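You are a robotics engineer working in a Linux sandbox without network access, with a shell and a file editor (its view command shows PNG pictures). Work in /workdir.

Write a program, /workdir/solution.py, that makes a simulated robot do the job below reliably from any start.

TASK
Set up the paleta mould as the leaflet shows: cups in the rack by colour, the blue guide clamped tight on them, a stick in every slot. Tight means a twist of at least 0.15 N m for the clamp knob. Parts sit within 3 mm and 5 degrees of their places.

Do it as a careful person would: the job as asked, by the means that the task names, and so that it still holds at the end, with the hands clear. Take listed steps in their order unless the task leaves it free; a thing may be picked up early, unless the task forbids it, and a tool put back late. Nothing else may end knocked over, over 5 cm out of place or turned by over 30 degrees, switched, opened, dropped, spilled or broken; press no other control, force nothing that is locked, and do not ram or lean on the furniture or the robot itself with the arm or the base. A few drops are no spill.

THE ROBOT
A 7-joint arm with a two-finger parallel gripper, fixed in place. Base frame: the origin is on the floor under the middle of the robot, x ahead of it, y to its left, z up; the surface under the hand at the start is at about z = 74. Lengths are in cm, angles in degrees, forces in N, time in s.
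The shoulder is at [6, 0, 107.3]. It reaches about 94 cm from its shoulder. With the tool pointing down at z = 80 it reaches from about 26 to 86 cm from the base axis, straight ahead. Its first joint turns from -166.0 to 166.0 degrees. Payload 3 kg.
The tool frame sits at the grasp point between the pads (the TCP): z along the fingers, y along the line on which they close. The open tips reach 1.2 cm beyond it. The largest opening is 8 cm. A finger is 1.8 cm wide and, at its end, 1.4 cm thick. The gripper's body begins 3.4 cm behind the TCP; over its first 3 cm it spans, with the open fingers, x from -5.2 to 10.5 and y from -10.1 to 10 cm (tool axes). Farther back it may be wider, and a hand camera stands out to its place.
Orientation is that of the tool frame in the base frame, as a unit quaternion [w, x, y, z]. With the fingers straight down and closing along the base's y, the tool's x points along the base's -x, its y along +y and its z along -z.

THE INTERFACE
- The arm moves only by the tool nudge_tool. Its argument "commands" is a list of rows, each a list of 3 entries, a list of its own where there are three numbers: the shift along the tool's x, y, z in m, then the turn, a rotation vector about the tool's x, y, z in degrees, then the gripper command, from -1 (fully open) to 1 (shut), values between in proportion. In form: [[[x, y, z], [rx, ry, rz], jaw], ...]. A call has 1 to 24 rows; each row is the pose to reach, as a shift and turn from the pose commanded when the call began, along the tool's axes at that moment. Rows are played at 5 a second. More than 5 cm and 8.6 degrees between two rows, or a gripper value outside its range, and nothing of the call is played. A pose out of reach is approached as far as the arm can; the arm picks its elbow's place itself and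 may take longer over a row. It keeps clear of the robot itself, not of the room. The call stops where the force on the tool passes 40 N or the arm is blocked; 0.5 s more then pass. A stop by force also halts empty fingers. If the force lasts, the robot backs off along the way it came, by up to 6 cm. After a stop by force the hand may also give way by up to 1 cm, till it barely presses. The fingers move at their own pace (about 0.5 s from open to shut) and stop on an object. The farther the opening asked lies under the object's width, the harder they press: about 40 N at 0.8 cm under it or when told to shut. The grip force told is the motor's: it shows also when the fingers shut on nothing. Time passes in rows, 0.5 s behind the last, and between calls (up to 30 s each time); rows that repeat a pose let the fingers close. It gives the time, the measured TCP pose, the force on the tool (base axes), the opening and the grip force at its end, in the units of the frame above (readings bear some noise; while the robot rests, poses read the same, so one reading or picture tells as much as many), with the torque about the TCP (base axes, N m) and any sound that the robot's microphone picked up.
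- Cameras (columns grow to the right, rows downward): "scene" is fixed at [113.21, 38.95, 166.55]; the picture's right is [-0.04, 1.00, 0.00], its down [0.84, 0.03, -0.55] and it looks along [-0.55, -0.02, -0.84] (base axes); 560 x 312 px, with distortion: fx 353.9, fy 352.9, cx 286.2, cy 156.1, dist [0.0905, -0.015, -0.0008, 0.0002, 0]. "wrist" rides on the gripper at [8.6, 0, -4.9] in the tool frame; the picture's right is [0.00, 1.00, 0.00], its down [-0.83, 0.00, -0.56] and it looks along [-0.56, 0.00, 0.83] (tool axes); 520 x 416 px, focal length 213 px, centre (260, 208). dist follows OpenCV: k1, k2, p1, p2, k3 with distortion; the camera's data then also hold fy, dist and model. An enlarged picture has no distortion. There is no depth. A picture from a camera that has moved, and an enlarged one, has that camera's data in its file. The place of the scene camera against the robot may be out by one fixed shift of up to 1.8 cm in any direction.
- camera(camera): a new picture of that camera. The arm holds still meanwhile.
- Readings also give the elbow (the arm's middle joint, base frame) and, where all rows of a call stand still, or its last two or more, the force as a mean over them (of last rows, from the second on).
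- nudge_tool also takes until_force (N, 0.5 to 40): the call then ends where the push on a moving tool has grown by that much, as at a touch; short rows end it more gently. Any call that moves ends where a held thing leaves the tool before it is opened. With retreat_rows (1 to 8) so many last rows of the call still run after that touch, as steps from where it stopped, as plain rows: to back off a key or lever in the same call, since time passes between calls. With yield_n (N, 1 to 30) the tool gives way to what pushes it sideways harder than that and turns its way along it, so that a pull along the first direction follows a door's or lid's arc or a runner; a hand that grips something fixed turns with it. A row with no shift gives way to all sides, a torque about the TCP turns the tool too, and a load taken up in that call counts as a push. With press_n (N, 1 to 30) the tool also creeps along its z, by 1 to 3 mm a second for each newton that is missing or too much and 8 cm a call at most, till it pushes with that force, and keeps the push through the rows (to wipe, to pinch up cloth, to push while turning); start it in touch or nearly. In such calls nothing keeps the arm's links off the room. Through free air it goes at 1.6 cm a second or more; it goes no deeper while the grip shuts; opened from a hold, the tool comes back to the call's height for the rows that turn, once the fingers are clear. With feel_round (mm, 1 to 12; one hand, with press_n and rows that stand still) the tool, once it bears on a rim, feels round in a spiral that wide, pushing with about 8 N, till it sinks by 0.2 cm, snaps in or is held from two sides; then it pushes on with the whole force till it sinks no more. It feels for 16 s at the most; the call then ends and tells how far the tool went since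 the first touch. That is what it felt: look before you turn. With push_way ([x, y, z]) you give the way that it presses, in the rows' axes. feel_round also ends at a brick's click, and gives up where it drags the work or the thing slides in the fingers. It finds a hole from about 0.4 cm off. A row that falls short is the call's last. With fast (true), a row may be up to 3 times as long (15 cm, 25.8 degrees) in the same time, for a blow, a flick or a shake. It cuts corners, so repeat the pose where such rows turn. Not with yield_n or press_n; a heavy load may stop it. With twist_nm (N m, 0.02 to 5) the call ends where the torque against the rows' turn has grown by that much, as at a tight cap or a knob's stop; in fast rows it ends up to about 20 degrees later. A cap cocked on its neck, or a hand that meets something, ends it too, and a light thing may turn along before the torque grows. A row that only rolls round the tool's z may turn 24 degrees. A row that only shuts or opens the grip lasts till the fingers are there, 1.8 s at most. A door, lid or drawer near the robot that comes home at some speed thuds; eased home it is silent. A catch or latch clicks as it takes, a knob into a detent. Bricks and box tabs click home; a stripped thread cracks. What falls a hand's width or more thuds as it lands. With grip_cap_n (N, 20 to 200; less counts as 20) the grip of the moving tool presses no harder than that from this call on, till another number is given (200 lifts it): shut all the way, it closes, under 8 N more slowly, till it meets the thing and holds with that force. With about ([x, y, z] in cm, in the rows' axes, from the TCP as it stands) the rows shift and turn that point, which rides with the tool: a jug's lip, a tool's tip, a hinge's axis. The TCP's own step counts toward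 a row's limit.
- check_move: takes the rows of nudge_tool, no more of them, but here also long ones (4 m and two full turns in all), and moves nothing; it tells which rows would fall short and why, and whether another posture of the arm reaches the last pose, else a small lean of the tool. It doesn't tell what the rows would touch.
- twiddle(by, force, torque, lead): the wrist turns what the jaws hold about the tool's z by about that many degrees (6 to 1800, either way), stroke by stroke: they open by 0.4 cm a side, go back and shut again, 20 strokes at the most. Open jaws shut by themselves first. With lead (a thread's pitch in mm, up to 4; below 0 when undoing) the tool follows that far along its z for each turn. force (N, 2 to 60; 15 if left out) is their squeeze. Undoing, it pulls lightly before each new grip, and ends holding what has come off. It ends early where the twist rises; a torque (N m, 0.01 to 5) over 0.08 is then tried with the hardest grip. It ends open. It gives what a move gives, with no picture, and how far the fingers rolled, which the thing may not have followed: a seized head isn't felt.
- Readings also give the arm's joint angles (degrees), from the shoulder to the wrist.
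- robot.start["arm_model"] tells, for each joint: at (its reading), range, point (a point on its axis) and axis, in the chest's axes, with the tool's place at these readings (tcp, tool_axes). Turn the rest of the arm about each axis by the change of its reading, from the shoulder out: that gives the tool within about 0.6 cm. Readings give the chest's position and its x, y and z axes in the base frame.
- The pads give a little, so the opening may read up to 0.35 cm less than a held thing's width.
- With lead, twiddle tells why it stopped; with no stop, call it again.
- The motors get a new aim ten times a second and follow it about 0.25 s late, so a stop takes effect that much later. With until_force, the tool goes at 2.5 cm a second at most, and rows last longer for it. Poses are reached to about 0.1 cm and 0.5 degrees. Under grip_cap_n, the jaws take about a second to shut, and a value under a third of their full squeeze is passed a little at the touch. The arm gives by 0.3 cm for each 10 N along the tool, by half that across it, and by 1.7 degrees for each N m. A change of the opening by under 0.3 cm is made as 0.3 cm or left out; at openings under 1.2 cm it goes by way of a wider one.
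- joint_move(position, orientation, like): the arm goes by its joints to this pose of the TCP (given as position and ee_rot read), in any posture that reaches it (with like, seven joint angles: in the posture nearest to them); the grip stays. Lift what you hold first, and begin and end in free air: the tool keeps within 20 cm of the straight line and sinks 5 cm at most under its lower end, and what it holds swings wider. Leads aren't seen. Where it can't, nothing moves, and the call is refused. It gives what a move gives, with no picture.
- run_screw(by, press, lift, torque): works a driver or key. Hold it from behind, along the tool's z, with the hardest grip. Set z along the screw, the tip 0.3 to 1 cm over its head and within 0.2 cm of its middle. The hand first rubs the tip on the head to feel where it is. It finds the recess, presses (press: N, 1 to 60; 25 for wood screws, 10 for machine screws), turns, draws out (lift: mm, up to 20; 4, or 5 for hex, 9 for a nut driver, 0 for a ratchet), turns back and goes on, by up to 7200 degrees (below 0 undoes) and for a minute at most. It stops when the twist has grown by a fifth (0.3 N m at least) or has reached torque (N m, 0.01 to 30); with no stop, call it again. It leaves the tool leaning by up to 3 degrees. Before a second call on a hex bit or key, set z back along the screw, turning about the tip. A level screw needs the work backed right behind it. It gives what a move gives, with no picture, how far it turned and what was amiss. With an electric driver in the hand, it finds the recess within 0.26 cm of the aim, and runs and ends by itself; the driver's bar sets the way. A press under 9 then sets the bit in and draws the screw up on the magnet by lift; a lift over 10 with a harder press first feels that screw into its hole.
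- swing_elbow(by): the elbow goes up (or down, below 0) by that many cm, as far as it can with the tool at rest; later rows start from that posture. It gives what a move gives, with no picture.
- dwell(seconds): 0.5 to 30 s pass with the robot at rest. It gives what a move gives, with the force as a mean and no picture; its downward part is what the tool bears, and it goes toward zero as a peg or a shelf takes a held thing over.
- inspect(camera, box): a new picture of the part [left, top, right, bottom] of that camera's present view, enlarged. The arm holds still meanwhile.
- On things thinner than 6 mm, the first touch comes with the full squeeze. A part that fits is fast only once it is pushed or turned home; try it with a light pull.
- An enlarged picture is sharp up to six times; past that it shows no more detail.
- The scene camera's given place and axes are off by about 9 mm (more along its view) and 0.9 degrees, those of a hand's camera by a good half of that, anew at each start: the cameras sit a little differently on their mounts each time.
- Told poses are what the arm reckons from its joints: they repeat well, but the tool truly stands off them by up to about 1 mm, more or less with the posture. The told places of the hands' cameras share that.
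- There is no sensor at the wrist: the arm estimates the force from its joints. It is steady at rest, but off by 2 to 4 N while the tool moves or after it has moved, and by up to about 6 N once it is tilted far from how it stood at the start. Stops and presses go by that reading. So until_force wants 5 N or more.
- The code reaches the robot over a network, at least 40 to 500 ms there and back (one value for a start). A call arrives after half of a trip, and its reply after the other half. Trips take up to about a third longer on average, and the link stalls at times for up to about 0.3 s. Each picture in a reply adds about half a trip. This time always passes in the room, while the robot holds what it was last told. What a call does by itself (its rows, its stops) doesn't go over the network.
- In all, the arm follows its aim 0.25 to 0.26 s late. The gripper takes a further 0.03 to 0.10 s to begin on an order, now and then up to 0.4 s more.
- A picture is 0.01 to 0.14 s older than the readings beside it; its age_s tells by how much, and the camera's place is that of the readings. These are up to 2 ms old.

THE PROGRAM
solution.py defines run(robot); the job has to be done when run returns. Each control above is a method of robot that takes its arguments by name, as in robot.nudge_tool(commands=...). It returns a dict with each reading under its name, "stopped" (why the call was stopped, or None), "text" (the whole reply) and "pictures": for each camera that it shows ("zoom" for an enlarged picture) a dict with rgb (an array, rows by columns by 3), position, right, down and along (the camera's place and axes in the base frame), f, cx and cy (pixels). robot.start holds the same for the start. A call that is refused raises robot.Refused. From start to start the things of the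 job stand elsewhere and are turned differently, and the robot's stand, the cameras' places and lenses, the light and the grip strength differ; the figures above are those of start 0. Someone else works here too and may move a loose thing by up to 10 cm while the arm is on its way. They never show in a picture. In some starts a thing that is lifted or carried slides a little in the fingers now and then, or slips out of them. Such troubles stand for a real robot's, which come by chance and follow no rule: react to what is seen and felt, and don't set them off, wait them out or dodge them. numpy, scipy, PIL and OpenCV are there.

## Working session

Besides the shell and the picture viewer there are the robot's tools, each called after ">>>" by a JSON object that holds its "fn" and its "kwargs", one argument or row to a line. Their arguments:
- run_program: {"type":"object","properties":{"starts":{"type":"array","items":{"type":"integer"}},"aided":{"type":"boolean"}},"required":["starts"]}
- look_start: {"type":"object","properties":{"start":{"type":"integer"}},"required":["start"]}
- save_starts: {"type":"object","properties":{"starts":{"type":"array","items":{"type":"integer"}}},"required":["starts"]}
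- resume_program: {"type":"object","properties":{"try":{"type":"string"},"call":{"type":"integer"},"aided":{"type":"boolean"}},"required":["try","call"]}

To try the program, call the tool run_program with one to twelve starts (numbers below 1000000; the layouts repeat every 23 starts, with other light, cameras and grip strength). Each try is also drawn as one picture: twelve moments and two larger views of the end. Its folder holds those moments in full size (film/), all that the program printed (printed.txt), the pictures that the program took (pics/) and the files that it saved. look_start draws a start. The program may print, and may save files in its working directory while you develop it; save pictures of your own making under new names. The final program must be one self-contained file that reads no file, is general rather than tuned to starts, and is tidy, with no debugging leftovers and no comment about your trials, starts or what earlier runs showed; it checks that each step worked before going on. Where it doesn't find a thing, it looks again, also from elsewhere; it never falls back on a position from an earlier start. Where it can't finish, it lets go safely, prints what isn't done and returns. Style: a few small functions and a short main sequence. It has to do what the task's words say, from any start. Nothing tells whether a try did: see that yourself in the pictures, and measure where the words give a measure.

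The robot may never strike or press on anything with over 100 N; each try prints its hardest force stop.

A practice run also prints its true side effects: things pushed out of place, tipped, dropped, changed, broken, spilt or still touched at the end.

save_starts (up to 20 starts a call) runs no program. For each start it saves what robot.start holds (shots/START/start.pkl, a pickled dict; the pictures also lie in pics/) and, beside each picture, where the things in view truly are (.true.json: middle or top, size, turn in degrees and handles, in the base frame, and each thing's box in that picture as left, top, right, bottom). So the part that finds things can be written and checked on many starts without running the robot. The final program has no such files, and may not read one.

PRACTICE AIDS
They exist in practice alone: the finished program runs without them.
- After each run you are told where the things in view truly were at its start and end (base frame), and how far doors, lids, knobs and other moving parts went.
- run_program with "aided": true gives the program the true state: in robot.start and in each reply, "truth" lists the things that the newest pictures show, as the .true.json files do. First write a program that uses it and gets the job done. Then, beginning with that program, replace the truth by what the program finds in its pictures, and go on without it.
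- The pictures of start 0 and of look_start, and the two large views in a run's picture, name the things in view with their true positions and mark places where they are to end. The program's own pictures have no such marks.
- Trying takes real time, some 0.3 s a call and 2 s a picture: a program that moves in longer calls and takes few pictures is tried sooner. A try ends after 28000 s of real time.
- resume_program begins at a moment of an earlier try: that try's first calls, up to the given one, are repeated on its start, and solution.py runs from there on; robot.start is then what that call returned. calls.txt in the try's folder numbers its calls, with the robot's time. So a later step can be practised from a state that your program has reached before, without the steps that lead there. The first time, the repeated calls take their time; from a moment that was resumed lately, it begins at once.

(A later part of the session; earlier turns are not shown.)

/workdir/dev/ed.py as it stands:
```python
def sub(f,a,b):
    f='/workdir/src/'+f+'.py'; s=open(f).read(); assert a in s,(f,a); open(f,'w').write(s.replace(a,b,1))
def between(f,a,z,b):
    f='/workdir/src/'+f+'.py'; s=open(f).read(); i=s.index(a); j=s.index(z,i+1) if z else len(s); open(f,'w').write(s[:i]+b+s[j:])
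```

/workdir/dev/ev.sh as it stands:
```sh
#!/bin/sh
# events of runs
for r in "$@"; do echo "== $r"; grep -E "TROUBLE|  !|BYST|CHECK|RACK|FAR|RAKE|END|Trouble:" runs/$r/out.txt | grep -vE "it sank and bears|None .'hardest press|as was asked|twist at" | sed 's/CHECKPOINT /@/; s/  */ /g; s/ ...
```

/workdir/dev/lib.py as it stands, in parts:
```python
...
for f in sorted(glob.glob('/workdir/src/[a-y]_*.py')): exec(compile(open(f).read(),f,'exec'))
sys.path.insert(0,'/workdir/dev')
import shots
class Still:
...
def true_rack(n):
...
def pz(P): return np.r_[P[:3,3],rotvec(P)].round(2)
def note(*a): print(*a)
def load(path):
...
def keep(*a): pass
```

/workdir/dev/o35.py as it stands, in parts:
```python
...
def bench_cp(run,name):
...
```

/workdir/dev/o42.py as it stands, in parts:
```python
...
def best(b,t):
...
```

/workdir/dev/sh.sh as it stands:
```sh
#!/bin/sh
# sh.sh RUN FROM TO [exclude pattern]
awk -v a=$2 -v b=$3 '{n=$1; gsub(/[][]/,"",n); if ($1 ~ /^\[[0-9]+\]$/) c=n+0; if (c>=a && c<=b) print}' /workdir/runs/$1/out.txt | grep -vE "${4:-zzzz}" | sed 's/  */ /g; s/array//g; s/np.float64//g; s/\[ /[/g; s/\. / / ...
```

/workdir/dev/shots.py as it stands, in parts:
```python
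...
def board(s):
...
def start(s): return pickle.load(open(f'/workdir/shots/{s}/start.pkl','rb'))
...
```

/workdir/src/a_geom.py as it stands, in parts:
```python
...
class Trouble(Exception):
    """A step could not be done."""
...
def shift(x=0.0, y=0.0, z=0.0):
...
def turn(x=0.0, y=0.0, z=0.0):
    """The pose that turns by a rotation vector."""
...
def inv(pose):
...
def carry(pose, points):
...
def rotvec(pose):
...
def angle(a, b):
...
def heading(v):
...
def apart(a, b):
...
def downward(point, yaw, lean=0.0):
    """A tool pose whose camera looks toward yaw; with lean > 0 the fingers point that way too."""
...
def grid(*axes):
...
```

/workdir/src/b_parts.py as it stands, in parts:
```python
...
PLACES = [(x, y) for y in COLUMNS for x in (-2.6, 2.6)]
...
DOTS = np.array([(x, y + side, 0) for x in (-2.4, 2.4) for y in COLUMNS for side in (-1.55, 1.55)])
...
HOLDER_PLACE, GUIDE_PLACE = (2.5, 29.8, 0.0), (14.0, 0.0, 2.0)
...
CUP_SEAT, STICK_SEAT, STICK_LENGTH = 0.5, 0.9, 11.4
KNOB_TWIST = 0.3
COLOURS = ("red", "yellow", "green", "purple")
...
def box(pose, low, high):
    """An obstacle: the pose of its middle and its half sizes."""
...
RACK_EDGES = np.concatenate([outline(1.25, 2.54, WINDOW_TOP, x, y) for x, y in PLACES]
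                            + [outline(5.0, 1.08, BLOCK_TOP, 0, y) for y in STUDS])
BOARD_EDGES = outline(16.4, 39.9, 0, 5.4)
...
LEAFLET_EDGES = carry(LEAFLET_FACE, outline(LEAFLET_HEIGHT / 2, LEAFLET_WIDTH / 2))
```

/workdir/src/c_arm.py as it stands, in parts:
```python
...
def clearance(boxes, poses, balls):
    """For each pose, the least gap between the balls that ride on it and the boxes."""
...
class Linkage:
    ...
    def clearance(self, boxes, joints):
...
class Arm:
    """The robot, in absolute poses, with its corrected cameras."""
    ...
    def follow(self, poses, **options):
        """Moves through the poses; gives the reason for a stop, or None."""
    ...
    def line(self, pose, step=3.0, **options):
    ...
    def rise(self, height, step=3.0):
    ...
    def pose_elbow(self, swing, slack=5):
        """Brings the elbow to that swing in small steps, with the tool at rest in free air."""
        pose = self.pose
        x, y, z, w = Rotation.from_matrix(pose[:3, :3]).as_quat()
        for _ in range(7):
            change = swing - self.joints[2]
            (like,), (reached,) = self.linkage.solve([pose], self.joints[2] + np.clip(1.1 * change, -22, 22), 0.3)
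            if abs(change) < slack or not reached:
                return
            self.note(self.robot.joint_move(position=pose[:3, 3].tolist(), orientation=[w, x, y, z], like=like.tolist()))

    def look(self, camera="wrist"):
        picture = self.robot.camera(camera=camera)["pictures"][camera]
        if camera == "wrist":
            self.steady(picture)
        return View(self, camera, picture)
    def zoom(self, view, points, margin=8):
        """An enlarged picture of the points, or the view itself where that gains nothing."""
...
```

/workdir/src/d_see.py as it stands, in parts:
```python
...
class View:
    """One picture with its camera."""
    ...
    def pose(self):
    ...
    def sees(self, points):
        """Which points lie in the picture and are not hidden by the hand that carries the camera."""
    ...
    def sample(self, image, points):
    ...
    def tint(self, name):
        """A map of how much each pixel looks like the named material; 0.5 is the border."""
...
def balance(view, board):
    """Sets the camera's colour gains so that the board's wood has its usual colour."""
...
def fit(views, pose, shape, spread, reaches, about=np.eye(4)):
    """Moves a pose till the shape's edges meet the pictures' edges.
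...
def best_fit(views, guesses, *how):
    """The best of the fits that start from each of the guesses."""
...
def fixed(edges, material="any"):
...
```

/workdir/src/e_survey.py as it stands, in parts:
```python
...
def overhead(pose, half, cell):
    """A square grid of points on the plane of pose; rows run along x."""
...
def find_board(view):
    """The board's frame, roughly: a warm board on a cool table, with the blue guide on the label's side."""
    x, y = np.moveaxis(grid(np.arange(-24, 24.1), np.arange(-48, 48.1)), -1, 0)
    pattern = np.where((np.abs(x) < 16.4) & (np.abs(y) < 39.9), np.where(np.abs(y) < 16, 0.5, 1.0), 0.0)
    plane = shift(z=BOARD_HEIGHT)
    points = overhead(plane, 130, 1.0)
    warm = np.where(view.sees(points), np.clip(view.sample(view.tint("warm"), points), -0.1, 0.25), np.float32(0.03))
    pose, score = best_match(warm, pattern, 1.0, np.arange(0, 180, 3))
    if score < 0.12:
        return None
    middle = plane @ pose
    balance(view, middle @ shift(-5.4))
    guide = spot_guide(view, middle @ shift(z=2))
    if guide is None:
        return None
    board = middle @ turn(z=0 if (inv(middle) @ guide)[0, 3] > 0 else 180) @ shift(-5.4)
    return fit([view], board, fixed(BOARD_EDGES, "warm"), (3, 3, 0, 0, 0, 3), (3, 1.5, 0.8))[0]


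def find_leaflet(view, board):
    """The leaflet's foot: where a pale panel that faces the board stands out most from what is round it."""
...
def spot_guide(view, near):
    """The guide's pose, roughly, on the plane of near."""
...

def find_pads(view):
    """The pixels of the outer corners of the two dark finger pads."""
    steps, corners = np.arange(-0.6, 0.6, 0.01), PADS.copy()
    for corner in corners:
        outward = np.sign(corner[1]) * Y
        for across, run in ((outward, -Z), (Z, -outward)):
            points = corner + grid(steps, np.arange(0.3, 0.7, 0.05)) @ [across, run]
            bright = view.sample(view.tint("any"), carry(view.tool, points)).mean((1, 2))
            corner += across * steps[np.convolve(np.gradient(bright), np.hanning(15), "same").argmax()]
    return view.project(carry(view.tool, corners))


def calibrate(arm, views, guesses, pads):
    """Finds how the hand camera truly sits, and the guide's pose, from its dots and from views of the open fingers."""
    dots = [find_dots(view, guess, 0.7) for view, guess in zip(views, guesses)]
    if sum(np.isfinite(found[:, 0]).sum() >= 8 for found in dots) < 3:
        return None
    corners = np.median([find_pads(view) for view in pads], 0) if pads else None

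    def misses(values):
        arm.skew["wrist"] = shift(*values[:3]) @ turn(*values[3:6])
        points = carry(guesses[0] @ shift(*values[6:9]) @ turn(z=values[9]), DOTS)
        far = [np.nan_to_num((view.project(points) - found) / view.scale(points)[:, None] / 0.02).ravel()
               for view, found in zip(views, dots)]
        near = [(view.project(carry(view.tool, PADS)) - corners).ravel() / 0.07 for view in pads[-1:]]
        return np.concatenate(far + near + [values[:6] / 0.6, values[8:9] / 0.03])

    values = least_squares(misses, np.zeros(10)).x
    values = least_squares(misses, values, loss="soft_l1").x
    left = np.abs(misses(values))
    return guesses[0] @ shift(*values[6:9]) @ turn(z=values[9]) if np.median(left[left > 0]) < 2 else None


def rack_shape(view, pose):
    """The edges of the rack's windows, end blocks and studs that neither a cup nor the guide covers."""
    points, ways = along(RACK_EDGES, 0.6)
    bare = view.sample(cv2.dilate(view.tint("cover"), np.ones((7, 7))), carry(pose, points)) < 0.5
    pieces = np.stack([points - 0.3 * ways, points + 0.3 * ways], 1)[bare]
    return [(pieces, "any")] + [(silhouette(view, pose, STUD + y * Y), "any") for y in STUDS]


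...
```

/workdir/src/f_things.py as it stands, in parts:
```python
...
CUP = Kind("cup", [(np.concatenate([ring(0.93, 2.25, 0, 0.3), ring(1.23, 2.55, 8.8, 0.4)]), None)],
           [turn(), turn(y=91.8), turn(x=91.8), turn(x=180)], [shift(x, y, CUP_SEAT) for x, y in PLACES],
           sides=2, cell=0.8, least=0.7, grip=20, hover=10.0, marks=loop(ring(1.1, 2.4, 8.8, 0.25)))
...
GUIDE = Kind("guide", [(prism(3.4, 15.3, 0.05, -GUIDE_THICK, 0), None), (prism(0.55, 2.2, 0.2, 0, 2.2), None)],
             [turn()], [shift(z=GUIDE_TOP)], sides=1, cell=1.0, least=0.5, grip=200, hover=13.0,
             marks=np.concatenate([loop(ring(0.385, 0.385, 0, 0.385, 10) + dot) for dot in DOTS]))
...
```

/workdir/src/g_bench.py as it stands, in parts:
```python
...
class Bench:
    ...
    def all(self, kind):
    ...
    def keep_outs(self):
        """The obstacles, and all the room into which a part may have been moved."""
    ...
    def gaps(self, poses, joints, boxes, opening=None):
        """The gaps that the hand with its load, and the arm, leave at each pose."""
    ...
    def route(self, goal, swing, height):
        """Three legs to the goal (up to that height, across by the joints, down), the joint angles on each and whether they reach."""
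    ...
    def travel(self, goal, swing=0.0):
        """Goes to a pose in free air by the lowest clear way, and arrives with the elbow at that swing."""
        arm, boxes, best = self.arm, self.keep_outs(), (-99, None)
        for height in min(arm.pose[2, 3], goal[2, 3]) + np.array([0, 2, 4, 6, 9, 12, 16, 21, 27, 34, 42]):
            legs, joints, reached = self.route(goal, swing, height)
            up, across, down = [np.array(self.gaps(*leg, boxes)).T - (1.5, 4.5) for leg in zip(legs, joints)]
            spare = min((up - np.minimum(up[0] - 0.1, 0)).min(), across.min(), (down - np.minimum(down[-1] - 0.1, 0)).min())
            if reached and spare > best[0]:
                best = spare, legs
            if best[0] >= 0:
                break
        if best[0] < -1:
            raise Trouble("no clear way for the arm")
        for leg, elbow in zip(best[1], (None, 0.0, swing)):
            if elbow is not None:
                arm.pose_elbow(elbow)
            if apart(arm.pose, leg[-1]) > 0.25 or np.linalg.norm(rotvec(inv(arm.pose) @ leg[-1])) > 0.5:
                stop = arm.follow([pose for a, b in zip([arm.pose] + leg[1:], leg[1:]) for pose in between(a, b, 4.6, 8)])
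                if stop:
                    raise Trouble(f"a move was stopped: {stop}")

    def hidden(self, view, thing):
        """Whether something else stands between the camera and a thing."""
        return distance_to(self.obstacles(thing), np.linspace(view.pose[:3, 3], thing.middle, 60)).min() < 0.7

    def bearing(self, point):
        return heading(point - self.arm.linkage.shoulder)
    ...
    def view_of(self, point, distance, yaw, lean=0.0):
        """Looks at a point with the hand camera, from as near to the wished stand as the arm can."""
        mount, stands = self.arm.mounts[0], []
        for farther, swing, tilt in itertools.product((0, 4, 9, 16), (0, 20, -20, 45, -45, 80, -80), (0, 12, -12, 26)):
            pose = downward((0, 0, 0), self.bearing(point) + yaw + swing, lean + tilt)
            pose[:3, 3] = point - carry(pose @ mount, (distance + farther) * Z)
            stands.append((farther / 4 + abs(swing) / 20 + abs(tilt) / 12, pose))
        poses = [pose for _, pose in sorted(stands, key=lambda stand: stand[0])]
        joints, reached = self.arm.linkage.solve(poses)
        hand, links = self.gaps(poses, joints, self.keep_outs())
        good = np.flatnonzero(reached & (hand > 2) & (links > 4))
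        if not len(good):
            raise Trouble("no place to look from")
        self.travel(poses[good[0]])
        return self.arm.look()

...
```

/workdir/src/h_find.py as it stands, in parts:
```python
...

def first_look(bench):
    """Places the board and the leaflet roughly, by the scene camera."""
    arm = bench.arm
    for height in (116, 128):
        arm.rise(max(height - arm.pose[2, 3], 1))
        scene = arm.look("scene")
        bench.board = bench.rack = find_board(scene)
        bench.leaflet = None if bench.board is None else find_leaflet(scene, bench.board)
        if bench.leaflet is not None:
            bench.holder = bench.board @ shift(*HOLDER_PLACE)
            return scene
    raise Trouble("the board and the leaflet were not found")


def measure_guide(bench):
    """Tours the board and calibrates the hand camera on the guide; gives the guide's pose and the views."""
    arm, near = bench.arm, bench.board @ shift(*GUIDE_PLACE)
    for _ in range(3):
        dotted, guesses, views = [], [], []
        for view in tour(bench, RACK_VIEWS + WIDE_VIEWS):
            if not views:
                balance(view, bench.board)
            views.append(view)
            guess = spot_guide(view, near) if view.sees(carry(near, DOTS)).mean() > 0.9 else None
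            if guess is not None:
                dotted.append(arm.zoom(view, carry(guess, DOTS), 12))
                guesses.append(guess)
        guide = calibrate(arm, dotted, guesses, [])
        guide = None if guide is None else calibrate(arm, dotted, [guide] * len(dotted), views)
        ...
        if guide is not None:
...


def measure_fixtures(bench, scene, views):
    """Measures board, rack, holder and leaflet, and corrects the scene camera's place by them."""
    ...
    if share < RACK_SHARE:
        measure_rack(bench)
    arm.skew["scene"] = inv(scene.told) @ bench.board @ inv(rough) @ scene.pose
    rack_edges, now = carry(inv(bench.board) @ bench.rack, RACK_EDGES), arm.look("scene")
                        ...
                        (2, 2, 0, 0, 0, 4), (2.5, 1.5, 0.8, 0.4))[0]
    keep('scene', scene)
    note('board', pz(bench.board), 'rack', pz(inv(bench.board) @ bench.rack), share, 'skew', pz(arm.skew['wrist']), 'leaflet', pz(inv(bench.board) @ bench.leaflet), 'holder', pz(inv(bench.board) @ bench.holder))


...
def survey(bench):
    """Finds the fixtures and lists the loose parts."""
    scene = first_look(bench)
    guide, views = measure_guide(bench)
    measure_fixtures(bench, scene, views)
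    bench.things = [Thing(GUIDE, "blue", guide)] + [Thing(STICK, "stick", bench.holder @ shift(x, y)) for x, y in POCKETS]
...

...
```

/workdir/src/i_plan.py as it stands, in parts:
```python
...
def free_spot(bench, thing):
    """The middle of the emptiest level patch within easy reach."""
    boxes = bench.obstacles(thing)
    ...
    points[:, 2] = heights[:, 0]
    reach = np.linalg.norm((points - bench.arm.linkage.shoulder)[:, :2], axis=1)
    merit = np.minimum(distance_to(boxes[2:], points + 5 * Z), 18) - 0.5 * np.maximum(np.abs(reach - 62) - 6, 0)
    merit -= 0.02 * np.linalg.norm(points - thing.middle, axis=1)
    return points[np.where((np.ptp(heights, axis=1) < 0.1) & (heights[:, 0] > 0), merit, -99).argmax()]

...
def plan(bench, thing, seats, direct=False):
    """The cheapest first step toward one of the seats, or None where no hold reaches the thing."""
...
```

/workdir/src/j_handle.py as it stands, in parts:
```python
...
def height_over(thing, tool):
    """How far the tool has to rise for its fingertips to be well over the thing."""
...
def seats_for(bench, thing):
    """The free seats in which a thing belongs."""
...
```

View /workdir/v/a.png

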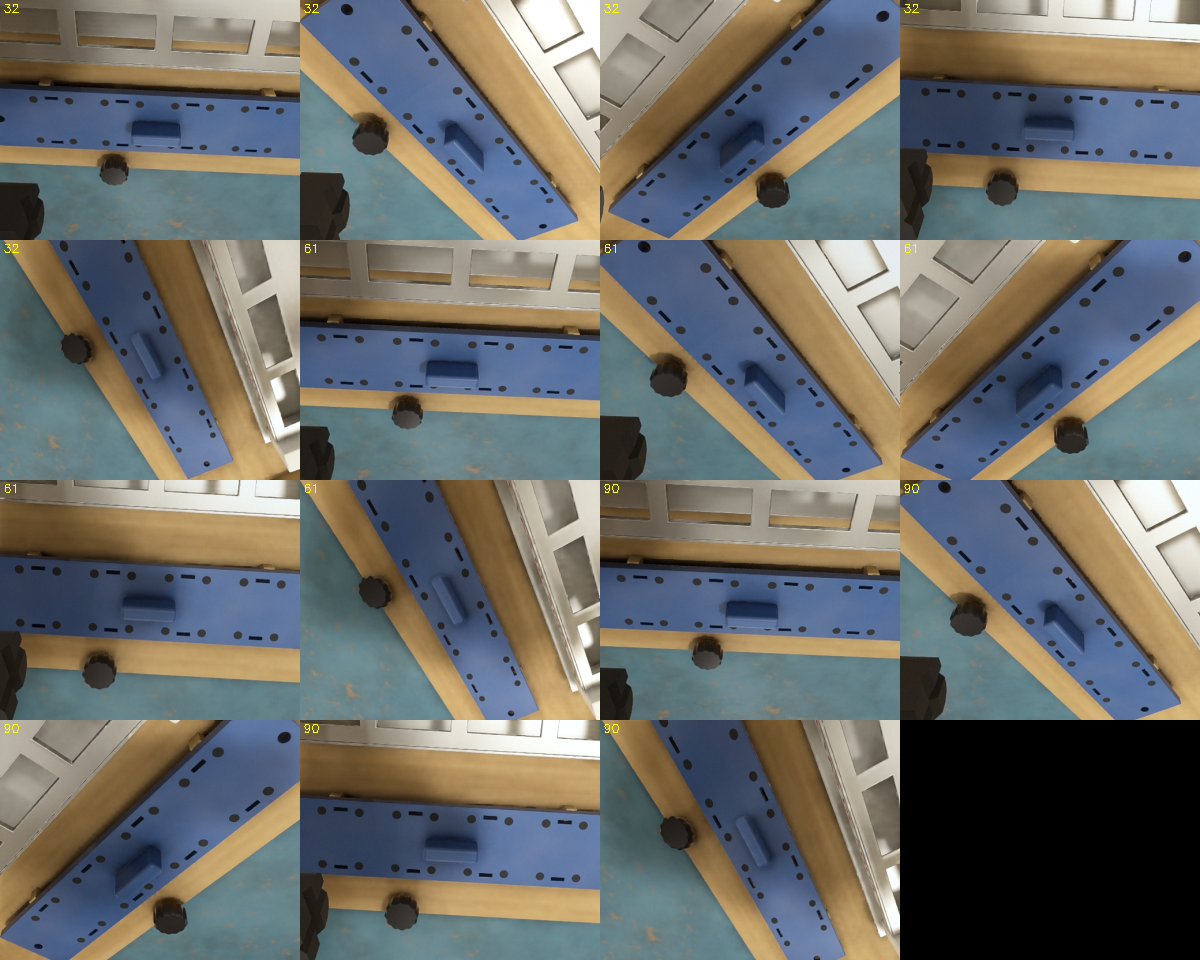

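```bash
cd /workdir && cat > /tmp/o.py <<'EOF'
import sys; sys.path.insert(0,'/workdir/dev')
from lib import *
L=load('runs/042_start57/log.pkl'); arm=L['arm']; board=L['board']; near=board@shift(*GUIDE_PLACE); final=arm.skew['wrist'].copy()
src=open('src/e_survey.py').read(); i=src.index('def calibrate'); exec(src[i:src.index('def rack_shape')].replace('    left = np.abs(misses(values))\n','    left = np.abs(misses(values)); print("  n",[int(np.isfinite(f[:,0]).sum()) for f in dots],values.round(2),np.median(left[left>0]).round(2))\n'))
arm.skew['wrist']=np.eye(4)
for k in range(3):
    W=L['wide'][9*k:9*k+9]; D=L['dotted'][5*k:5*k+5]
    G=[spot_guide(v,near) for v in W if v.sees(carry(near,DOTS)).mean()>0.9]
    print(k,[pz(inv(near)@g)[[0,1,5]] for g in G])
    g=calibrate(arm,D,G,[])
    if g is not None: g=calibrate(arm,D,[g]*5,W)
print(pz(final))
EOF
python3 /tmp/o.py
```

```text
0 [array([-1.25,  0.5 , -0.  ]), array([-1.25, -0.5 , -0.  ]), array([-0.25,  1.  , -0.  ]), array([-1.  ,  0.75, -0.  ])]
  n [14, 16, 16, 16] [-0.38  0.39 -0.82 -0.28 -0.61  0.01  1.23 -0.39 -0.02 -0.15] 0.16
  n [14, 16, 16, 15, 14] [-0.44  0.32 -0.77 -0.35 -0.55 -0.3  -0.01  0.   -0.06  0.32] 0.35
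1 [array([-0.5, -0. , -0. ]), array([-0.25, -0.25, -0.  ]), array([-0.25,  0.25, -0.  ]), array([-0.25,  0.  , -0.  ]), array([ 0. ,  0.5, -0. ]), array([-0.25, -0.5 , -0.  ])]
  n [14, 16, 16, 15, 14] [-0.41  0.35 -0.75 -0.32 -0.55 -0.15  0.47  0.12 -0.07  0.  ] 0.34
  n [14, 16, 16, 15, 14] [-0.43  0.29 -0.75 -0.4  -0.53 -0.14 -0.   -0.   -0.01 -0.01] 0.4
2 [array([-0.5, -0. , -0. ]), array([-0.25,  0.  , -0.  ]), array([-0.25,  0.25, -0.  ]), array([-0.25,  0.  , -0.  ]), array([-0.25, -0.5 , -0.  ])]
  n [14, 16, 16, 15, 14] [-0.47  0.3  -0.67 -0.32 -0.49 -0.22  0.47  0.11 -0.16  0.09] 0.34
  n [14, 16, 16, 16, 14] [-0.45  0.32 -0.72 -0.33 -0.52 -0.22 -0.   -0.01  0.04 -0.01] 0.48
[-0.45  0.32 -0.72 -0.33 -0.53 -0.22]
```

```bash
cd /workdir && python3 - <<'EOF'
s=open('/tmp/o.py').read()
s=s.replace("arm.skew['wrist']=np.eye(4)","arm.skew['wrist']=np.eye(4); arm.skew['scene']=np.eye(4); arm.gain['scene']=np.ones(3); rough=find_board(L['scene'][0]); true=near; near=rough@shift(*GUIDE_PLACE); print('rough',pz(inv(board)@rough))").replace("pz(inv(near)@g)","pz(inv(true)@g)")
open('/tmp/o.py','w').write(s)
EOF
python3 /tmp/o.py
```

```text
rough [0.22 0.61 0.   0.   0.   0.34]
0 [array([-1.28,  0.43,  0.34]), array([-1.28, -0.32,  0.34]), array([-0.28,  1.19,  0.34]), array([-1.03,  1.18,  0.34]), array([-1.04,  2.18,  0.34])]
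  n [13, 16, 16, 16, 4] [-0.8   0.42 -0.87 -0.23 -0.06 -1.03  1.27 -0.31 -0.02  0.67] 0.51
  n [14, 16, 16, 15, 14] [-0.45  0.31 -0.77 -0.36 -0.53 -0.29 -0.02 -0.01 -0.06 -0.84] 0.37
1 [array([-0.53,  0.18,  0.34]), array([-0.28, -0.06,  0.34]), array([-0.28,  0.44,  0.34]), array([-0.28,  0.19,  0.34]), array([-0.04,  1.69,  0.34]), array([-0.27, -0.56,  0.34])]
  n [14, 16, 16, 15, 0] [-0.31  0.37 -0.78 -0.29 -0.69  0.08  0.49 -0.07 -0.07 -0.59] 0.34
  n [14, 16, 16, 16, 14] [-0.44  0.3  -0.75 -0.4  -0.52 -0.13 -0.   -0.01 -0.01  0.24] 0.4
2 [array([-0.53,  0.18,  0.34]), array([-0.28, -0.06,  0.34]), array([-0.28,  0.44,  0.34]), array([-0.28,  0.19,  0.34]), array([-0.03,  0.44,  0.34]), array([-0.28, -0.31,  0.34])]
  n [14, 16, 16, 15, 14] [-0.47  0.31 -0.67 -0.31 -0.49 -0.22  0.5  -0.07 -0.16 -0.25] 0.35
  n [14, 16, 16, 16, 14] [-0.45  0.32 -0.72 -0.33 -0.53 -0.22 -0.   -0.    0.04 -0.01] 0.49
[-0.45  0.32 -0.72 -0.33 -0.53 -0.22]
```

```bash
cd /workdir && cat > /tmp/e2.py <<'EOF'
import sys; sys.path.insert(0,'/workdir/dev')
from ed import *
sub('e_survey','np.clip(view.sample(view.tint("warm"), points), -0.1, 0.25), np.float32(0.03))','np.clip(view.sample(view.tint("warm"), points), -0.3, 0.2), np.float32(0.03))')
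sub('e_survey','''    points = overhead(plane, 130, 1.0)
''','''    points = overhead(plane, 130, 1.0)
    view.arm.gain[view.camera] = np.ones(3)
''')
sub('e_survey','''def find_pads(''','''def match_dots(view, guess):
    """The guide's pose near the guess, such that each of its dots falls on the right one in the picture."""
    guesses = [guess @ shift(x, y) for x in (-0.5, 0.5) for y in np.arange(-2.8, 2.9, 0.7)]
    return best_fit([view], guesses, fixed(GUIDE.marks, "dark"), (0.5, 0.5, 0, 0, 0, 1), (0.6, 0.4, 0.25, 0.15))[0]


def find_pads(''')
between('h_find','def first_look(','def measure_guide','''def first_look(bench):
    """Places the board and the leaflet roughly, by the scene camera or else by the hand's from high up; gives that view."""
    arm = bench.arm
    arm.rise(max(116 - arm.pose[2, 3], 1))
    for bearing in (None, 45, 0, 90):
        if bearing is not None:
            arm.rise(max(126 - arm.pose[2, 3], 0))
            arm.line(downward(carry(turn(z=bearing), (62, 0, 126)), bearing, -24))
        for camera in ("scene", "wrist")[:1 if bearing is None else 2]:
            view = arm.look(camera)
            bench.board = bench.rack = find_board(view)
            bench.leaflet = None if bench.board is None else find_leaflet(view, bench.board)
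            if bench.leaflet is not None:
                bench.holder = bench.board @ shift(*HOLDER_PLACE)
                return view
    raise Trouble("the board and the leaflet were not found")


''')
sub('h_find','''        dotted, guesses, views = [], [], []
''','''        dotted, guesses, views, arm.skew["wrist"] = [], [], [], np.eye(4)
''')
sub('h_find','''                dotted.append(arm.zoom(view, carry(guess, DOTS), 12))
                guesses.append(guess)''','''                dotted.append(arm.zoom(view, carry(guess, 1.15 * DOTS), 12))
                guesses.append(match_dots(dotted[-1], guess))''')
between('h_find','''    arm.skew["scene"] = inv(scene.told)''',"    keep('scene'",'''    rack_edges, scene = carry(inv(bench.board) @ bench.rack, RACK_EDGES), arm.look("scene")
    balance(scene, bench.board)
    seen, _ = best_fit([scene, arm.zoom(scene, carry(bench.rack, RACK_EDGES), 20)], [rough, bench.board],
                       lambda view, pose: [(BOARD_EDGES, "warm"), (rack_edges, "any")], (2, 2, 3, 1, 1, 1), (1.5, 1, 0.5, 0.3, 0.2))
    arm.skew["scene"] = inv(scene.told) @ bench.board @ inv(seen) @ scene.pose
    bench.leaflet = fit([first] + views[-3:], bench.board @ inv(rough) @ bench.leaflet, fixed(LEAFLET_EDGES),
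                        (2, 2, 0, 0, 0, 4), (2.5, 1.5, 0.8, 0.4))[0]
''')
sub('h_find','def measure_fixtures(bench, scene, views):','def measure_fixtures(bench, first, views):')
sub('h_find',"    keep('scene', scene)","    keep('scene', first, scene)")
sub('h_find','''    scene = first_look(bench)
    guide, views = measure_guide(bench)
    measure_fixtures(bench, scene, views)''','''    first = first_look(bench)
    guide, views = measure_guide(bench)
    measure_fixtures(bench, first, views)''')
# pole
sub('c_arm','''        """Brings the elbow to that swing in small steps, with the tool at rest in free air."""''','''        """Brings the elbow toward that swing in small steps, as far as the robot lets it, with the tool at rest in free air."""''')
sub('c_arm','''            self.note(self.robot.joint_move(position=pose[:3, 3].tolist(), orientation=[w, x, y, z], like=like.tolist()))
''','''            try:
                self.note(self.robot.joint_move(position=pose[:3, 3].tolist(), orientation=[w, x, y, z], like=like.tolist()))
            except self.robot.Refused:
                note('ELBOW refused', self.joints)
                return
''')
sub('b_parts','KNOB_TWIST =','POLE_BEARING = 108.0\nKNOB_TWIST =')
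between('g_bench','''        for leg, elbow in zip(best[1]''','    def hidden','''        for leg, elbow in zip(best[1], (None, 0.0, swing)):
            way = [pose for a, b in zip([arm.pose] + leg[1:], leg[1:]) for pose in between(a, b, 4.6, 8)]
            while way:
                if elbow is not None:
                    arm.pose_elbow(elbow)
                count = 6 if elbow is not None and abs(arm.joints[2] - elbow) > 20 else 24
                part, way = way[:count], way[count:]
                if way or apart(arm.pose, part[-1]) > 0.25 or np.linalg.norm(rotvec(inv(arm.pose) @ part[-1])) > 0.5:
                    stop = arm.follow(between(arm.pose, part[0], 4.9, 8.5) + part[1:])
                    if stop:
                        raise Trouble(f"a move was stopped: {stop}")

''')
sub('g_bench','''            stands.append((farther / 4 + abs(swing) / 20 + abs(tilt) / 12, pose))''','''            crowded = max(self.bearing(pose[:3, 3]) - POLE_BEARING - 15, 0)
            stands.append((farther / 4 + abs(swing) / 20 + abs(tilt) / 12 + crowded / 4, pose))''')
sub('i_plan','''    """The middle of the emptiest level patch within easy reach."""''','''    """The middle of the emptiest level patch within easy reach, short of where the elbow meets the robot's pole."""''')
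sub('i_plan','''    reach = np.linalg.norm((points - bench.arm.linkage.shoulder)[:, :2], axis=1)
''','''    offsets = (points - bench.arm.linkage.shoulder).T
    reach = np.hypot(*offsets[:2])
''')
sub('i_plan','''    merit -= 0.02 * np.linalg.norm(points - thing.middle, axis=1)
''','''    merit -= 0.02 * np.linalg.norm(points - thing.middle, axis=1) + np.maximum(heading(offsets) - POLE_BEARING + 8, 0)
''')
EOF
python3 /tmp/e2.py; cat > /tmp/o.py <<'EOF'
import sys; sys.path.insert(0,'/workdir/dev')
from lib import *
rng=np.random.default_rng(0); bad=0; S=[]
for n in range(43):
    for k in range(3):
        arm=Arm(Still(n)); p=dict(shots.start(n)['pictures']['scene']); g=np.ones(3) if k==0 else rng.uniform(0.8,1.2,3)*rng.uniform(0.6,1.1)
        p['rgb']=np.uint8(np.clip(p['rgb']*g,0,255)); w=View(arm,'scene',p); b=find_board(w); t=true_rack(n)
        if b is None or apart(b,t)>6 or angle(b[:3,0],t[:3,0])>5 or find_leaflet(w,b) is None: print(n,g,None if b is None else pz(inv(t)@b)); bad+=1
        else: S.append(pz(inv(t)@b)[:2])
print('bad',bad,np.abs(S).max(0))
def pic(f):
    p=json.load(open(f+'.json')); p=p.get('camera',p) if isinstance(p.get('camera'),dict) else p
    p['rgb']=cv2.imread(f+'.png')[...,::-1].copy(); return p
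arm=Arm(Still(15)); v=View(arm,'scene',pic('runs/042_start61/pics/002_scene')); print(pz(find_board(v)))
L=load('runs/042_start57/log.pkl'); true=L['board']@shift(*GUIDE_PLACE)
for v in L['dotted'][:5]: print([pz(inv(true)@match_dots(v,true@shift(dx,dy)))[:2] for dx,dy in ((-1.2,2.2),(1,-2.2),(0,0))])
EOF
python3 /tmp/o.py
```

```text
bad 0 [3.86 4.48]
[ 5.91 57.32 75.2   0.    0.   90.99]
[array([-0.12,  0.09]), array([-0.12,  0.09]), array([-0.12,  0.1 ])]
[array([-0.09,  0.03]), array([-0.09,  0.03]), array([-0.09,  0.03])]
[array([-0.09,  0.2 ]), array([-0.09,  0.2 ]), array([-0.1,  3.3])]
[array([-0.11,  3.21]), array([-0.09, -2.98]), array([-0.1 , -2.98])]
[array([-0.08,  0.15]), array([-0.08, -2.95]), array([-0.08, -2.95])]
```

```bash
cd /workdir && cat > /tmp/e2.py <<'EOF'
import sys; sys.path.insert(0,'/workdir/dev')
from ed import *
between('e_survey','def match_dots(','def find_pads','''def match_dots(view, guess):
    """The guide's pose near the guess at which the picture is darkest on its dots and slots."""
    marks = np.concatenate([DOTS] + [[(x, y + along_slot, 0) for x, y in PLACES] for along_slot in (-0.3, 0.3)])
    offsets = grid(np.arange(-2, 2, 0.05), np.arange(-3, 3, 0.05), [0.0]).reshape(-1, 1, 3)
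    blue = view.tint("any")[..., 2].copy()
    on, *beside = (view.sample(blue, carry(guess, offsets + marks + x * X)) for x in (0, -0.6, 0.6))
    return guess @ shift(*offsets[(np.minimum(*beside) - on).sum(1).argmax(), 0])


''')
EOF
python3 /tmp/e2.py; cat > /tmp/o.py <<'EOF'
import sys; sys.path.insert(0,'/workdir/dev')
from lib import *
for run in ['042_start57','042_start52','042_start56','042_start62','041_start1','040_start8','041_start4']:
  L=load(f'runs/{run}/log.pkl'); true=L['guide']; E=[]
  for v in L['dotted'][:6]: E+=[np.abs(pz(inv(true)@match_dots(v,true@shift(dx,dy)@turn(z=r)))[:2]).max() for dx,dy,r in ((-1.2,2.2,1),(1,-2.2,-1),(0,0,0.5))]
  print(run,np.round(E,1))
EOF
python3 /tmp/o.py
```

```text
042_start57 [0.  0.1 0.  0.  0.  0.  0.1 0.1 0.  0.1 0.1 0.  0.  0.1 0.1 0.  0.1 0. ]
042_start52 [0.1 0.  0.1 0.  0.1 0.  0.1 0.1 0.2 0.1 0.1 0.  0.  0.1 0. ]
042_start56 [0.1 0.  0.  0.1 0.1 0.  0.1 0.1 0.  0.1 0.1 0.1 0.1 0.  0. ]
042_start62 [0.1 0.  0.  0.1 0.1 0.  0.1 0.1 0.  0.1 0.1 0.1 0.  0.1 0. ]
041_start1 [0.1 0.  0.  0.  0.  0.  0.1 0.1 0.1 0.1 0.1 0. ]
040_start8 [0.1 0.  0.  0.  0.  0.  0.1 0.  0.  0.  0.1 0.  0.  0.1 0. ]
041_start4 [0.1 0.1 0.  0.1 0.1 0.  0.1 0.  0.1 0.1 0.1 0.  0.1 0.1 0. ]
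```

```bash
cd /workdir && dev/mk t7; sed -i 's/BYST|CHECK/BYST|ELBOW|CHECK/' dev/ev.sh
```

```text
(no output)
```

>>> {"fn": "run_program", "kwargs": {
  "starts": [56,61,63],
  "aided": true
}}

```text
start 56: the program ran to its end; ended at 536 s after 358 calls; force stops 0; side effects: none; picture: runs/043_start56/film.png
truly, at the start (base frame, cm): red paleta cup middle [33.5, 60.5, 79.6], turned -180.0 degrees; paleta stick middle [-17.5, 62.3, 80.9], turned 180.0 degrees; red paleta cup middle [43.0, 76.4, 79.6], turned -179.0 degrees; paleta stick middle [-17.5, 56.3, 80.9], turned 180.0 degrees; yellow paleta cup middle [27.7, 55.0, 79.6], turned 98.0 degrees; paleta stick middle [-21.7, 62.3, 80.9], turned 180.0 degrees; yellow paleta cup middle [28.2, 67.9, 79.6], turned 77.0 degrees; paleta stick middle [-21.7, 56.3, 80.9], turned 180.0 degrees; green paleta cup middle [34.5, 78.2, 79.6], turned 177.0 degrees; paleta stick middle [-25.9, 62.3, 80.9], turned 180.0 degrees; green paleta cup middle [36.7, 50.5, 79.6], turned -121.0 degrees; paleta stick middle [-25.9, 56.3, 80.9], turned 180.0 degrees; purple paleta cup middle [25.5, 60.5, 79.6], turned -180.0 degrees; paleta stick middle [-30.1, 62.3, 80.9], turned 180.0 degrees; purple paleta cup middle [44.2, 58.7, 79.6], turned 97.0 degrees; paleta stick middle [-30.1, 56.3, 80.9], turned 180.0 degrees
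truly, at the end (base frame, cm): red paleta cup middle [15.2, 59.6, 80.1], turned 180.0 degrees; paleta stick middle [-17.5, 62.3, 80.9], turned 180.0 degrees; red paleta cup middle [15.2, 54.4, 80.1], turned 0.0 degrees; paleta stick middle [-17.5, 56.3, 80.9], turned 180.0 degrees; yellow paleta cup middle [9.0, 54.4, 80.1], turned 180.0 degrees; paleta stick middle [-21.7, 62.3, 80.9], turned 180.0 degrees; yellow paleta cup middle [9.0, 59.6, 80.1], turned -180.0 degrees; paleta stick middle [-21.7, 56.3, 80.9], turned 180.0 degrees; green paleta cup middle [33.2, 60.8, 76.3], turned -27.0 degrees; paleta stick middle [-25.9, 62.3, 80.9], turned 180.0 degrees; green paleta cup middle [2.9, 54.5, 80.1], turned 0.0 degrees; paleta stick middle [-25.9, 56.3, 80.9], turned 180.0 degrees; purple paleta cup middle [-3.4, 54.4, 80.1], turned -180.0 degrees; paleta stick middle [-30.1, 62.3, 80.9], turned 180.0 degrees; purple paleta cup middle [-3.4, 59.5, 80.1], turned 180.0 degrees; paleta stick middle [-30.1, 56.3, 80.9], turned 180.0 degrees
EXC Trouble('no clear way for the arm')

start 61: the program ran to its end; ended at 1902 s after 947 calls; force stops 0; side effects: none; picture: runs/043_start61/film.png
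truly, at the start (base frame, cm): red paleta cup middle [35.0, 62.0, 79.6], turned -58.0 degrees; paleta stick middle [-17.5, 62.3, 80.9], turned -180.0 degrees; red paleta cup middle [41.7, 76.3, 79.6], turned 178.0 degrees; paleta stick middle [-17.5, 56.3, 80.9], turned -180.0 degrees; yellow paleta cup middle [28.5, 49.7, 79.6], turned 136.0 degrees; paleta stick middle [-21.7, 62.3, 80.9], turned -180.0 degrees; yellow paleta cup middle [28.8, 75.3, 79.6], turned 52.0 degrees; paleta stick middle [-21.7, 56.3, 80.9], turned -180.0 degrees; green paleta cup middle [35.7, 71.9, 79.6], turned -94.0 degrees; paleta stick middle [-25.9, 62.3, 80.9], turned -180.0 degrees; green paleta cup middle [43.8, 49.8, 79.6], turned -133.0 degrees; paleta stick middle [-25.9, 56.3, 80.9], turned -180.0 degrees; purple paleta cup middle [25.5, 60.5, 79.6], turned -180.0 degrees; paleta stick middle [-30.1, 62.3, 80.9], turned -180.0 degrees; purple paleta cup middle [42.7, 65.3, 79.6], turned 29.0 degrees; paleta stick middle [-30.1, 56.3, 80.9], turned -180.0 degrees
truly, at the end (base frame, cm): red paleta cup middle [15.4, 59.6, 80.1], turned 0.0 degrees; paleta stick middle [15.5, 59.6, 81.8], turned 179.0 degrees; red paleta cup middle [15.3, 54.5, 80.1], turned 0.0 degrees; paleta stick middle [9.4, 59.6, 81.8], turned 180.0 degrees; yellow paleta cup middle [9.2, 59.7, 80.1], turned 180.0 degrees; paleta stick middle [-3.2, 54.5, 81.8], turned 179.0 degrees; yellow paleta cup middle [9.1, 54.5, 80.1], turned 180.0 degrees; paleta stick middle [9.2, 54.5, 81.8], turned 179.0 degrees; green paleta cup middle [2.9, 54.4, 80.1], turned 0.0 degrees; paleta stick middle [3.1, 59.7, 81.8], turned 179.0 degrees; green paleta cup middle [3.0, 59.6, 80.1], turned 180.0 degrees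; paleta stick middle [-3.1, 59.7, 81.8], turned 179.0 degrees; purple paleta cup middle [-3.3, 54.5, 80.1], turned 180.0 degrees; paleta stick middle [3.0, 54.5, 81.8], turned 179.0 degrees; purple paleta cup middle [-3.2, 59.7, 80.1], turned 180.0 degrees; paleta stick middle [15.4, 54.4, 81.8], turned 179.0 degrees

start 63: the program ran to its end; ended at 1316 s after 692 calls; force stops 0; side effects: none; picture: runs/043_start63/film.png
truly, at the start (base frame, cm): red paleta cup middle [39.1, 56.1, 79.6], turned -32.0 degrees; paleta stick middle [-12.5, 62.3, 80.9], turned -180.0 degrees; red paleta cup middle [47.4, 67.2, 79.6], turned -79.0 degrees; paleta stick middle [-12.5, 56.3, 80.9], turned -180.0 degrees; yellow paleta cup middle [30.0, 51.1, 79.6], turned 63.0 degrees; paleta stick middle [-16.7, 62.3, 80.9], turned -180.0 degrees; yellow paleta cup middle [34.0, 71.4, 79.6], turned 58.0 degrees; paleta stick middle [-16.7, 56.3, 80.9], turned -180.0 degrees; green paleta cup middle [43.8, 74.8, 79.6], turned -39.0 degrees; paleta stick middle [-20.9, 62.3, 80.9], turned -180.0 degrees; green paleta cup middle [52.7, 52.0, 78.4], turned -95.0 degrees; paleta stick middle [-20.9, 56.3, 80.9], turned -180.0 degrees; purple paleta cup middle [30.5, 60.5, 79.6], turned -180.0 degrees; paleta stick middle [-25.1, 62.3, 80.9], turned -180.0 degrees; purple paleta cup middle [46.5, 60.5, 79.6], turned -180.0 degrees; paleta stick middle [-25.1, 56.3, 80.9], turned -180.0 degrees
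truly, at the end (base frame, cm): red paleta cup middle [20.3, 59.6, 80.1], turned 0.0 degrees; paleta stick middle [8.1, 59.6, 81.8], turned -180.0 degrees; red paleta cup middle [20.3, 54.4, 80.1], turned 0.0 degrees; paleta stick middle [20.4, 54.4, 81.8], turned 180.0 degrees; yellow paleta cup middle [14.1, 54.4, 80.1], turned 180.0 degrees; paleta stick middle [1.8, 59.7, 81.8], turned 180.0 degrees; yellow paleta cup middle [14.2, 59.6, 80.1], turned -180.0 degrees; paleta stick middle [14.3, 54.4, 81.8], turned 180.0 degrees; green paleta cup middle [7.9, 59.6, 80.1], turned 0.0 degrees; paleta stick middle [14.3, 59.6, 81.8], turned -180.0 degrees; green paleta cup middle [7.9, 54.4, 80.1], turned 0.0 degrees; paleta stick middle [8.1, 54.4, 81.8], turned -180.0 degrees; purple paleta cup middle [1.7, 59.6, 80.1], turned 180.0 degrees; paleta stick middle [20.4, 59.6, 81.8], turned -180.0 degrees; purple paleta cup middle [1.7, 54.4, 80.1], turned 180.0 degrees; paleta stick middle [1.8, 54.4, 81.8], turned -180.0 degrees
```

```bash
cd /workdir; W=110 dev/ev.sh 043_start56 043_start61 043_start63; W=190 dev/sh.sh 043_start56 255 362 "links|sight|close|lower" | awk '{k=$0; sub(/^\[[0-9]*\]/,"",k); if(k!=p)print; p=k}' | tail -32
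```

```text
== 043_start56
 [35] @survey
[53] ELBOW refused [108.2 37.4 12. 86.5 -8.6 56.1 4.7](x2)
[58] ELBOW refused [112.9 62.6 15. 45. -23.1 81.6 -47.2] [60] @gather
[62] ELBOW refused [112.9 62.7 15. 45. -23. 81.6 -46.9]
[304] ! nudge_tool t=447.0 stopped in row 14: the held thing left the tool; the commanded pose is now the meas
[304] TROUBLE a move was stopped: stopped in row 14: the held thing left the tool; the commanded pose is now t
[333] TROUBLE no clear way for the arm [ 3.04 -27.78 15.02 45.06 -162.28 4.55] 6.2(x25)
<run_path>.Trouble: no clear way for the arm [358] @fail
== 043_start61
 [33] @survey [57] @gather
[127] ! nudge_tool t=255.5 stopped in row 9: the held thing left the tool; the commanded pose is now the measu
[127] TROUBLE a move was stopped: stopped in row 9: the held thing left the tool; the commanded pose is now th [467] @cups [499] @guide
[519] TROUBLE something has moved [ 12.72 27.16 5.64 -171.43 54.24 -0.82] 4.09
[541] ! nudge_tool t=945.1 stopped in row 4: the arm was blocked (arm near the robot's body) [-28.57, 67.53, 9
[541] TROUBLE a move was stopped: stopped in row 4: the arm was blocked (arm near the robot's body); the comma
[542] ! nudge_tool t=946.3 stopped in row 2: the arm was blocked (arm near the robot's body) [-28.59, 67.62, 9
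[548] ELBOW refused [116.3 66.4 5.7 36.3 -9.3 90. -17.3](x2)
[553] ELBOW refused [114.5 57.1 9. 54.2 -17.4 77.3 -47.6](x2)
[559] ELBOW refused [112.3 50.8 7.8 67.2 -6.8 62.3 13.7]
[570] ELBOW refused [111.5 49. 9.3 66.5 -7.9 65.1 15.6] [671] @knobs
[675] ELBOW refused [113.4 28.6 11.2 93.7 -11.9 59.8 109.9](x2)
[693] ELBOW refused [111.3 31.8 13. 101. -11.1 46.5 -50.5]
[772] ELBOW refused [114.5 28. 5.6 106.3 -4.7 44.5 -56.3]
[799] ELBOW refused [109.8 41.2 13.7 85.2 -12.9 53.6 -52.7]
[805] ELBOW refused [107.6 33.8 17.2 79.9 -11.7 66.4 -53.9]
[837] ! nudge_tool t=1730.2 stopped in row 9: the arm was blocked (arm near the robot's body) [-23.87, 62.16, 
[837] TROUBLE a move was stopped: stopped in row 9: the arm was blocked (arm near the robot's body); the comma
[840] ELBOW refused [109.9 31.7 6.8 93.5 -5.7 54.1 -61.1]
[842] ELBOW refused [111.3 36.8 7.4 91.7 -6.8 50.5 -58.5]
[848] ELBOW refused [110.8 28.6 8.4 87.1 -5.1 62.7 -59.6] [930] @sticks
[947] END cpu 121.16 MB 430
== 043_start63
 [37] @survey [62] @gather [310] @cups [338] @guide [442] @knobs
[502] ELBOW refused [109. 36.1 9.2 92.8 -8. 50.5 -58.6]
[532] ELBOW refused [107.4 27.7 12.6 107.7 -9.9 43.9 -54.4]
[603] ELBOW refused [104.9 32.6 9.5 98.8 -7.8 47.4 -62.3] [682] @sticks
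[692] END cpu 88.49 MB 430
[354] plan green cup 6.65 [7.67 -29.22 1.29 -21.9 -89.88 -21.23] hold [0.61 0 4.75 -0 -120 -0 ] 4.9 stop [4.02 -32.15 0 0 0 62.25]
[355] TROUBLE no clear way for the arm [3.01 -27.76 18.97 45.06 -162.28 4.55] 6.2
[355] plan green cup 6.65 [7.67 -29.22 1.29 -21.9 -89.88 -21.23] hold [0.61 0 4.75 -0 -120 -0 ] 4.9 stop [4.02 -32.15 0 0 0 62.25]
[356] TROUBLE no clear way for the arm [3.01 -27.76 18.97 45.06 -162.28 4.55] 6.2
[356] plan green cup 6.65 [7.67 -29.22 1.29 -21.9 -89.88 -21.23] hold [0.61 0 4.75 -0 -120 -0 ] 4.9 stop [4.02 -32.15 0 0 0 62.25]
[357] TROUBLE no clear way for the arm [3.01 -27.76 18.97 45.06 -162.28 4.55] 6.2
[357] plan green cup 6.65 [7.67 -29.22 1.29 -21.9 -89.88 -21.23] hold [0.61 0 4.75 -0 -120 -0 ] 4.9 stop [4.02 -32.15 0 0 0 62.25]
[358] TROUBLE no clear way for the arm [3.01 -27.76 18.97 45.06 -162.28 4.55] 6.2
[358] k (most recent call last):
 File "solution.py", line 2206, in debug_run
 job(bench)
 ~~~^^^^^^^
 File "solution.py", line 2242, in job
 fill_rack(bench)
 ~~~~~~~~~^^^^^^^
 File "solution.py", line 1998, in fill_rack
 persist(install, bench, bench.all(CUP), seat_cup)
 ~~~~~~~^^^^^^^^^^^^^^^^^^^^^^^^^^^^^^^^^^^^^^^^^^
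 File "solution.py", line 1831, in persist
 if attempt(bench, *arguments):
 ~~~~~~~^^^^^^^^^^^^^^^^^^^
 File "solution.py", line 1889, in install
 pick_up(bench, thing, step)
 ~~~~~~~^^^^^^^^^^^^^^^^^^^^
 File "solution.py", line 1723, in pick_up
 bench.travel(shift(z=height_over(thing, step.tool)) @ step.tool, step.swing)
 ~~~~~~~~~~~~^^^^^^^^^^^^^^^^^^^^^^^^^^^^^^^^^^^^^^^^^^^^^^^^^^^^^^^^^^^^^^^^
 File "solution.py", line 1171, in travel
 raise Trouble("no clear way for the arm")
<run_path>.Trouble: no clear way for the arm

[358] CHECKPOINT fail
```

```bash
cd /workdir && cat > /tmp/o.py <<'EOF'
import sys; sys.path.insert(0,'/workdir/dev')
from o35 import *
b=bench_cp('043_start56','fail'); arm=b.arm
c=[c for c in b.all(CUP) if not c.done][0]; st=plan(b,c,seats_for(b,c)); goal=shift(z=height_over(c,st.tool))@st.tool
print(pz(inv(b.board)@goal),pz(inv(b.board)@b.leaflet))
for h in (0,6,12,21):
    legs,joints,reached=b.route(goal,0,min(arm.pose[2,3],goal[2,3])+h)
    G=[np.array(b.gaps(*leg,b.keep_outs())).T for leg in zip(legs,joints)]
    print(h,reached,[g.min(0) for g in G],G[2][-1])
print(G[2].T, joints[2][[0,-1]])
# pole data
import re
ref=[];ok=[]
for run in ['043_start56','043_start61','043_start63']:
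    J=pickle.load(open(f'runs/{run}/log.pkl','rb'))['joints']; ok+=[j[4] for j in J]
    for l in open(f'runs/{run}/out.txt'):
        if "robot's body" in l and '!' in l: print(l[:20],l[-75:].strip())
ok=np.array(ok); ok=ok[ok[:,0]>100]
for px,py in ((-15.5,16.5),(-14,16),(-16,15),(-16,18)):
    P=[box(shift(px,py),(-2,-2,70),(2,2,170))]
    g=arm.linkage.clearance(P,ok); print(px,py,np.sort(g)[[0,1,2,3,5,8,12,20,30,50]])
print(ok[np.argsort(g)[:6]])
EOF
python3 /tmp/o.py
```

```text
[  3.41 -26.87   5.74  35.14 144.58 -10.01] [-12.84 -26.83  -1.2    0.     0.     0.87]
0 True [array([ 6.18, 19.5 ]), array([-7.16,  2.46]), array([-7.16,  2.46])] [-7.16  2.46]
6 False [array([ 6.18, 19.5 ]), array([-1.16,  4.54]), array([-7.16, -1.42])] [-7.16  2.46]
12 False [array([ 6.18, 19.5 ]), array([3.34, 9.77]), array([-7.16,  2.46])] [-7.16  2.46]
21 False [array([ 6.18, 19.5 ]), array([12.09, 15.23]), array([-7.16,  2.46])] [-7.16  2.46]
[[13.84 11.22  8.59  5.97  3.34  0.72 -1.91 -4.53 -7.16]
 [15.23 13.42 11.8  10.37  8.8   6.42  6.02  5.36  2.46]] [[ 65.5   12.56   0.   122.59  -6.82  13.17   9.13]
 [ 69.92  39.19   0.   118.87  22.   -10.38 -15.43]]
[541]   ! nudge_tool {} [-28.57, 67.53, 90.09] [117.0, 62.5, 4.0, 43.5, -9.6, 84.9, -28.6] 4.09
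[542]   ! nudge_tool {} [-28.59, 67.62, 91.19] [116.9, 62.1, 4.2, 42.7, -9.7, 85.9, -28.6] 4.09
[837]   ! nudge_tool {} [-23.87, 62.16, 90.07] [110.7, 35.0, 6.0, 94.4, -5.9, 49.9, -60.8] 1.53
-15.5 16.5 [-2.35 -2.16 -1.93 -1.72 -1.67 -1.28 -1.06 -0.86 -0.46 -0.22]
-14 16 [-3.85 -3.53 -2.84 -2.78 -2.64 -2.61 -2.13 -1.91 -1.67 -1.22]
-16 15 [-1.85 -1.66 -1.28 -0.78 -0.71 -0.49  0.01  0.23  0.5   0.98]
-16 18 [-2.06 -1.84 -1.64 -1.64 -1.41 -1.28 -1.24 -1.04 -0.78 -0.32]
[[121.1  22.7   2.2  95.9  -2.   60.  -56.2]
 [123.5  23.6  -5.  101.3  -3.6  56.1 100.8]
 [114.5  57.1   9.   54.2 -17.4  77.3 -47.5]
 [114.5  57.1   9.   54.2 -17.4  77.3 -47.6]
 [113.4  28.6  11.2  93.7 -11.9  59.8 109.9]
 [111.3  31.8  13.  101.  -11.1  46.5 -50.5]]
```

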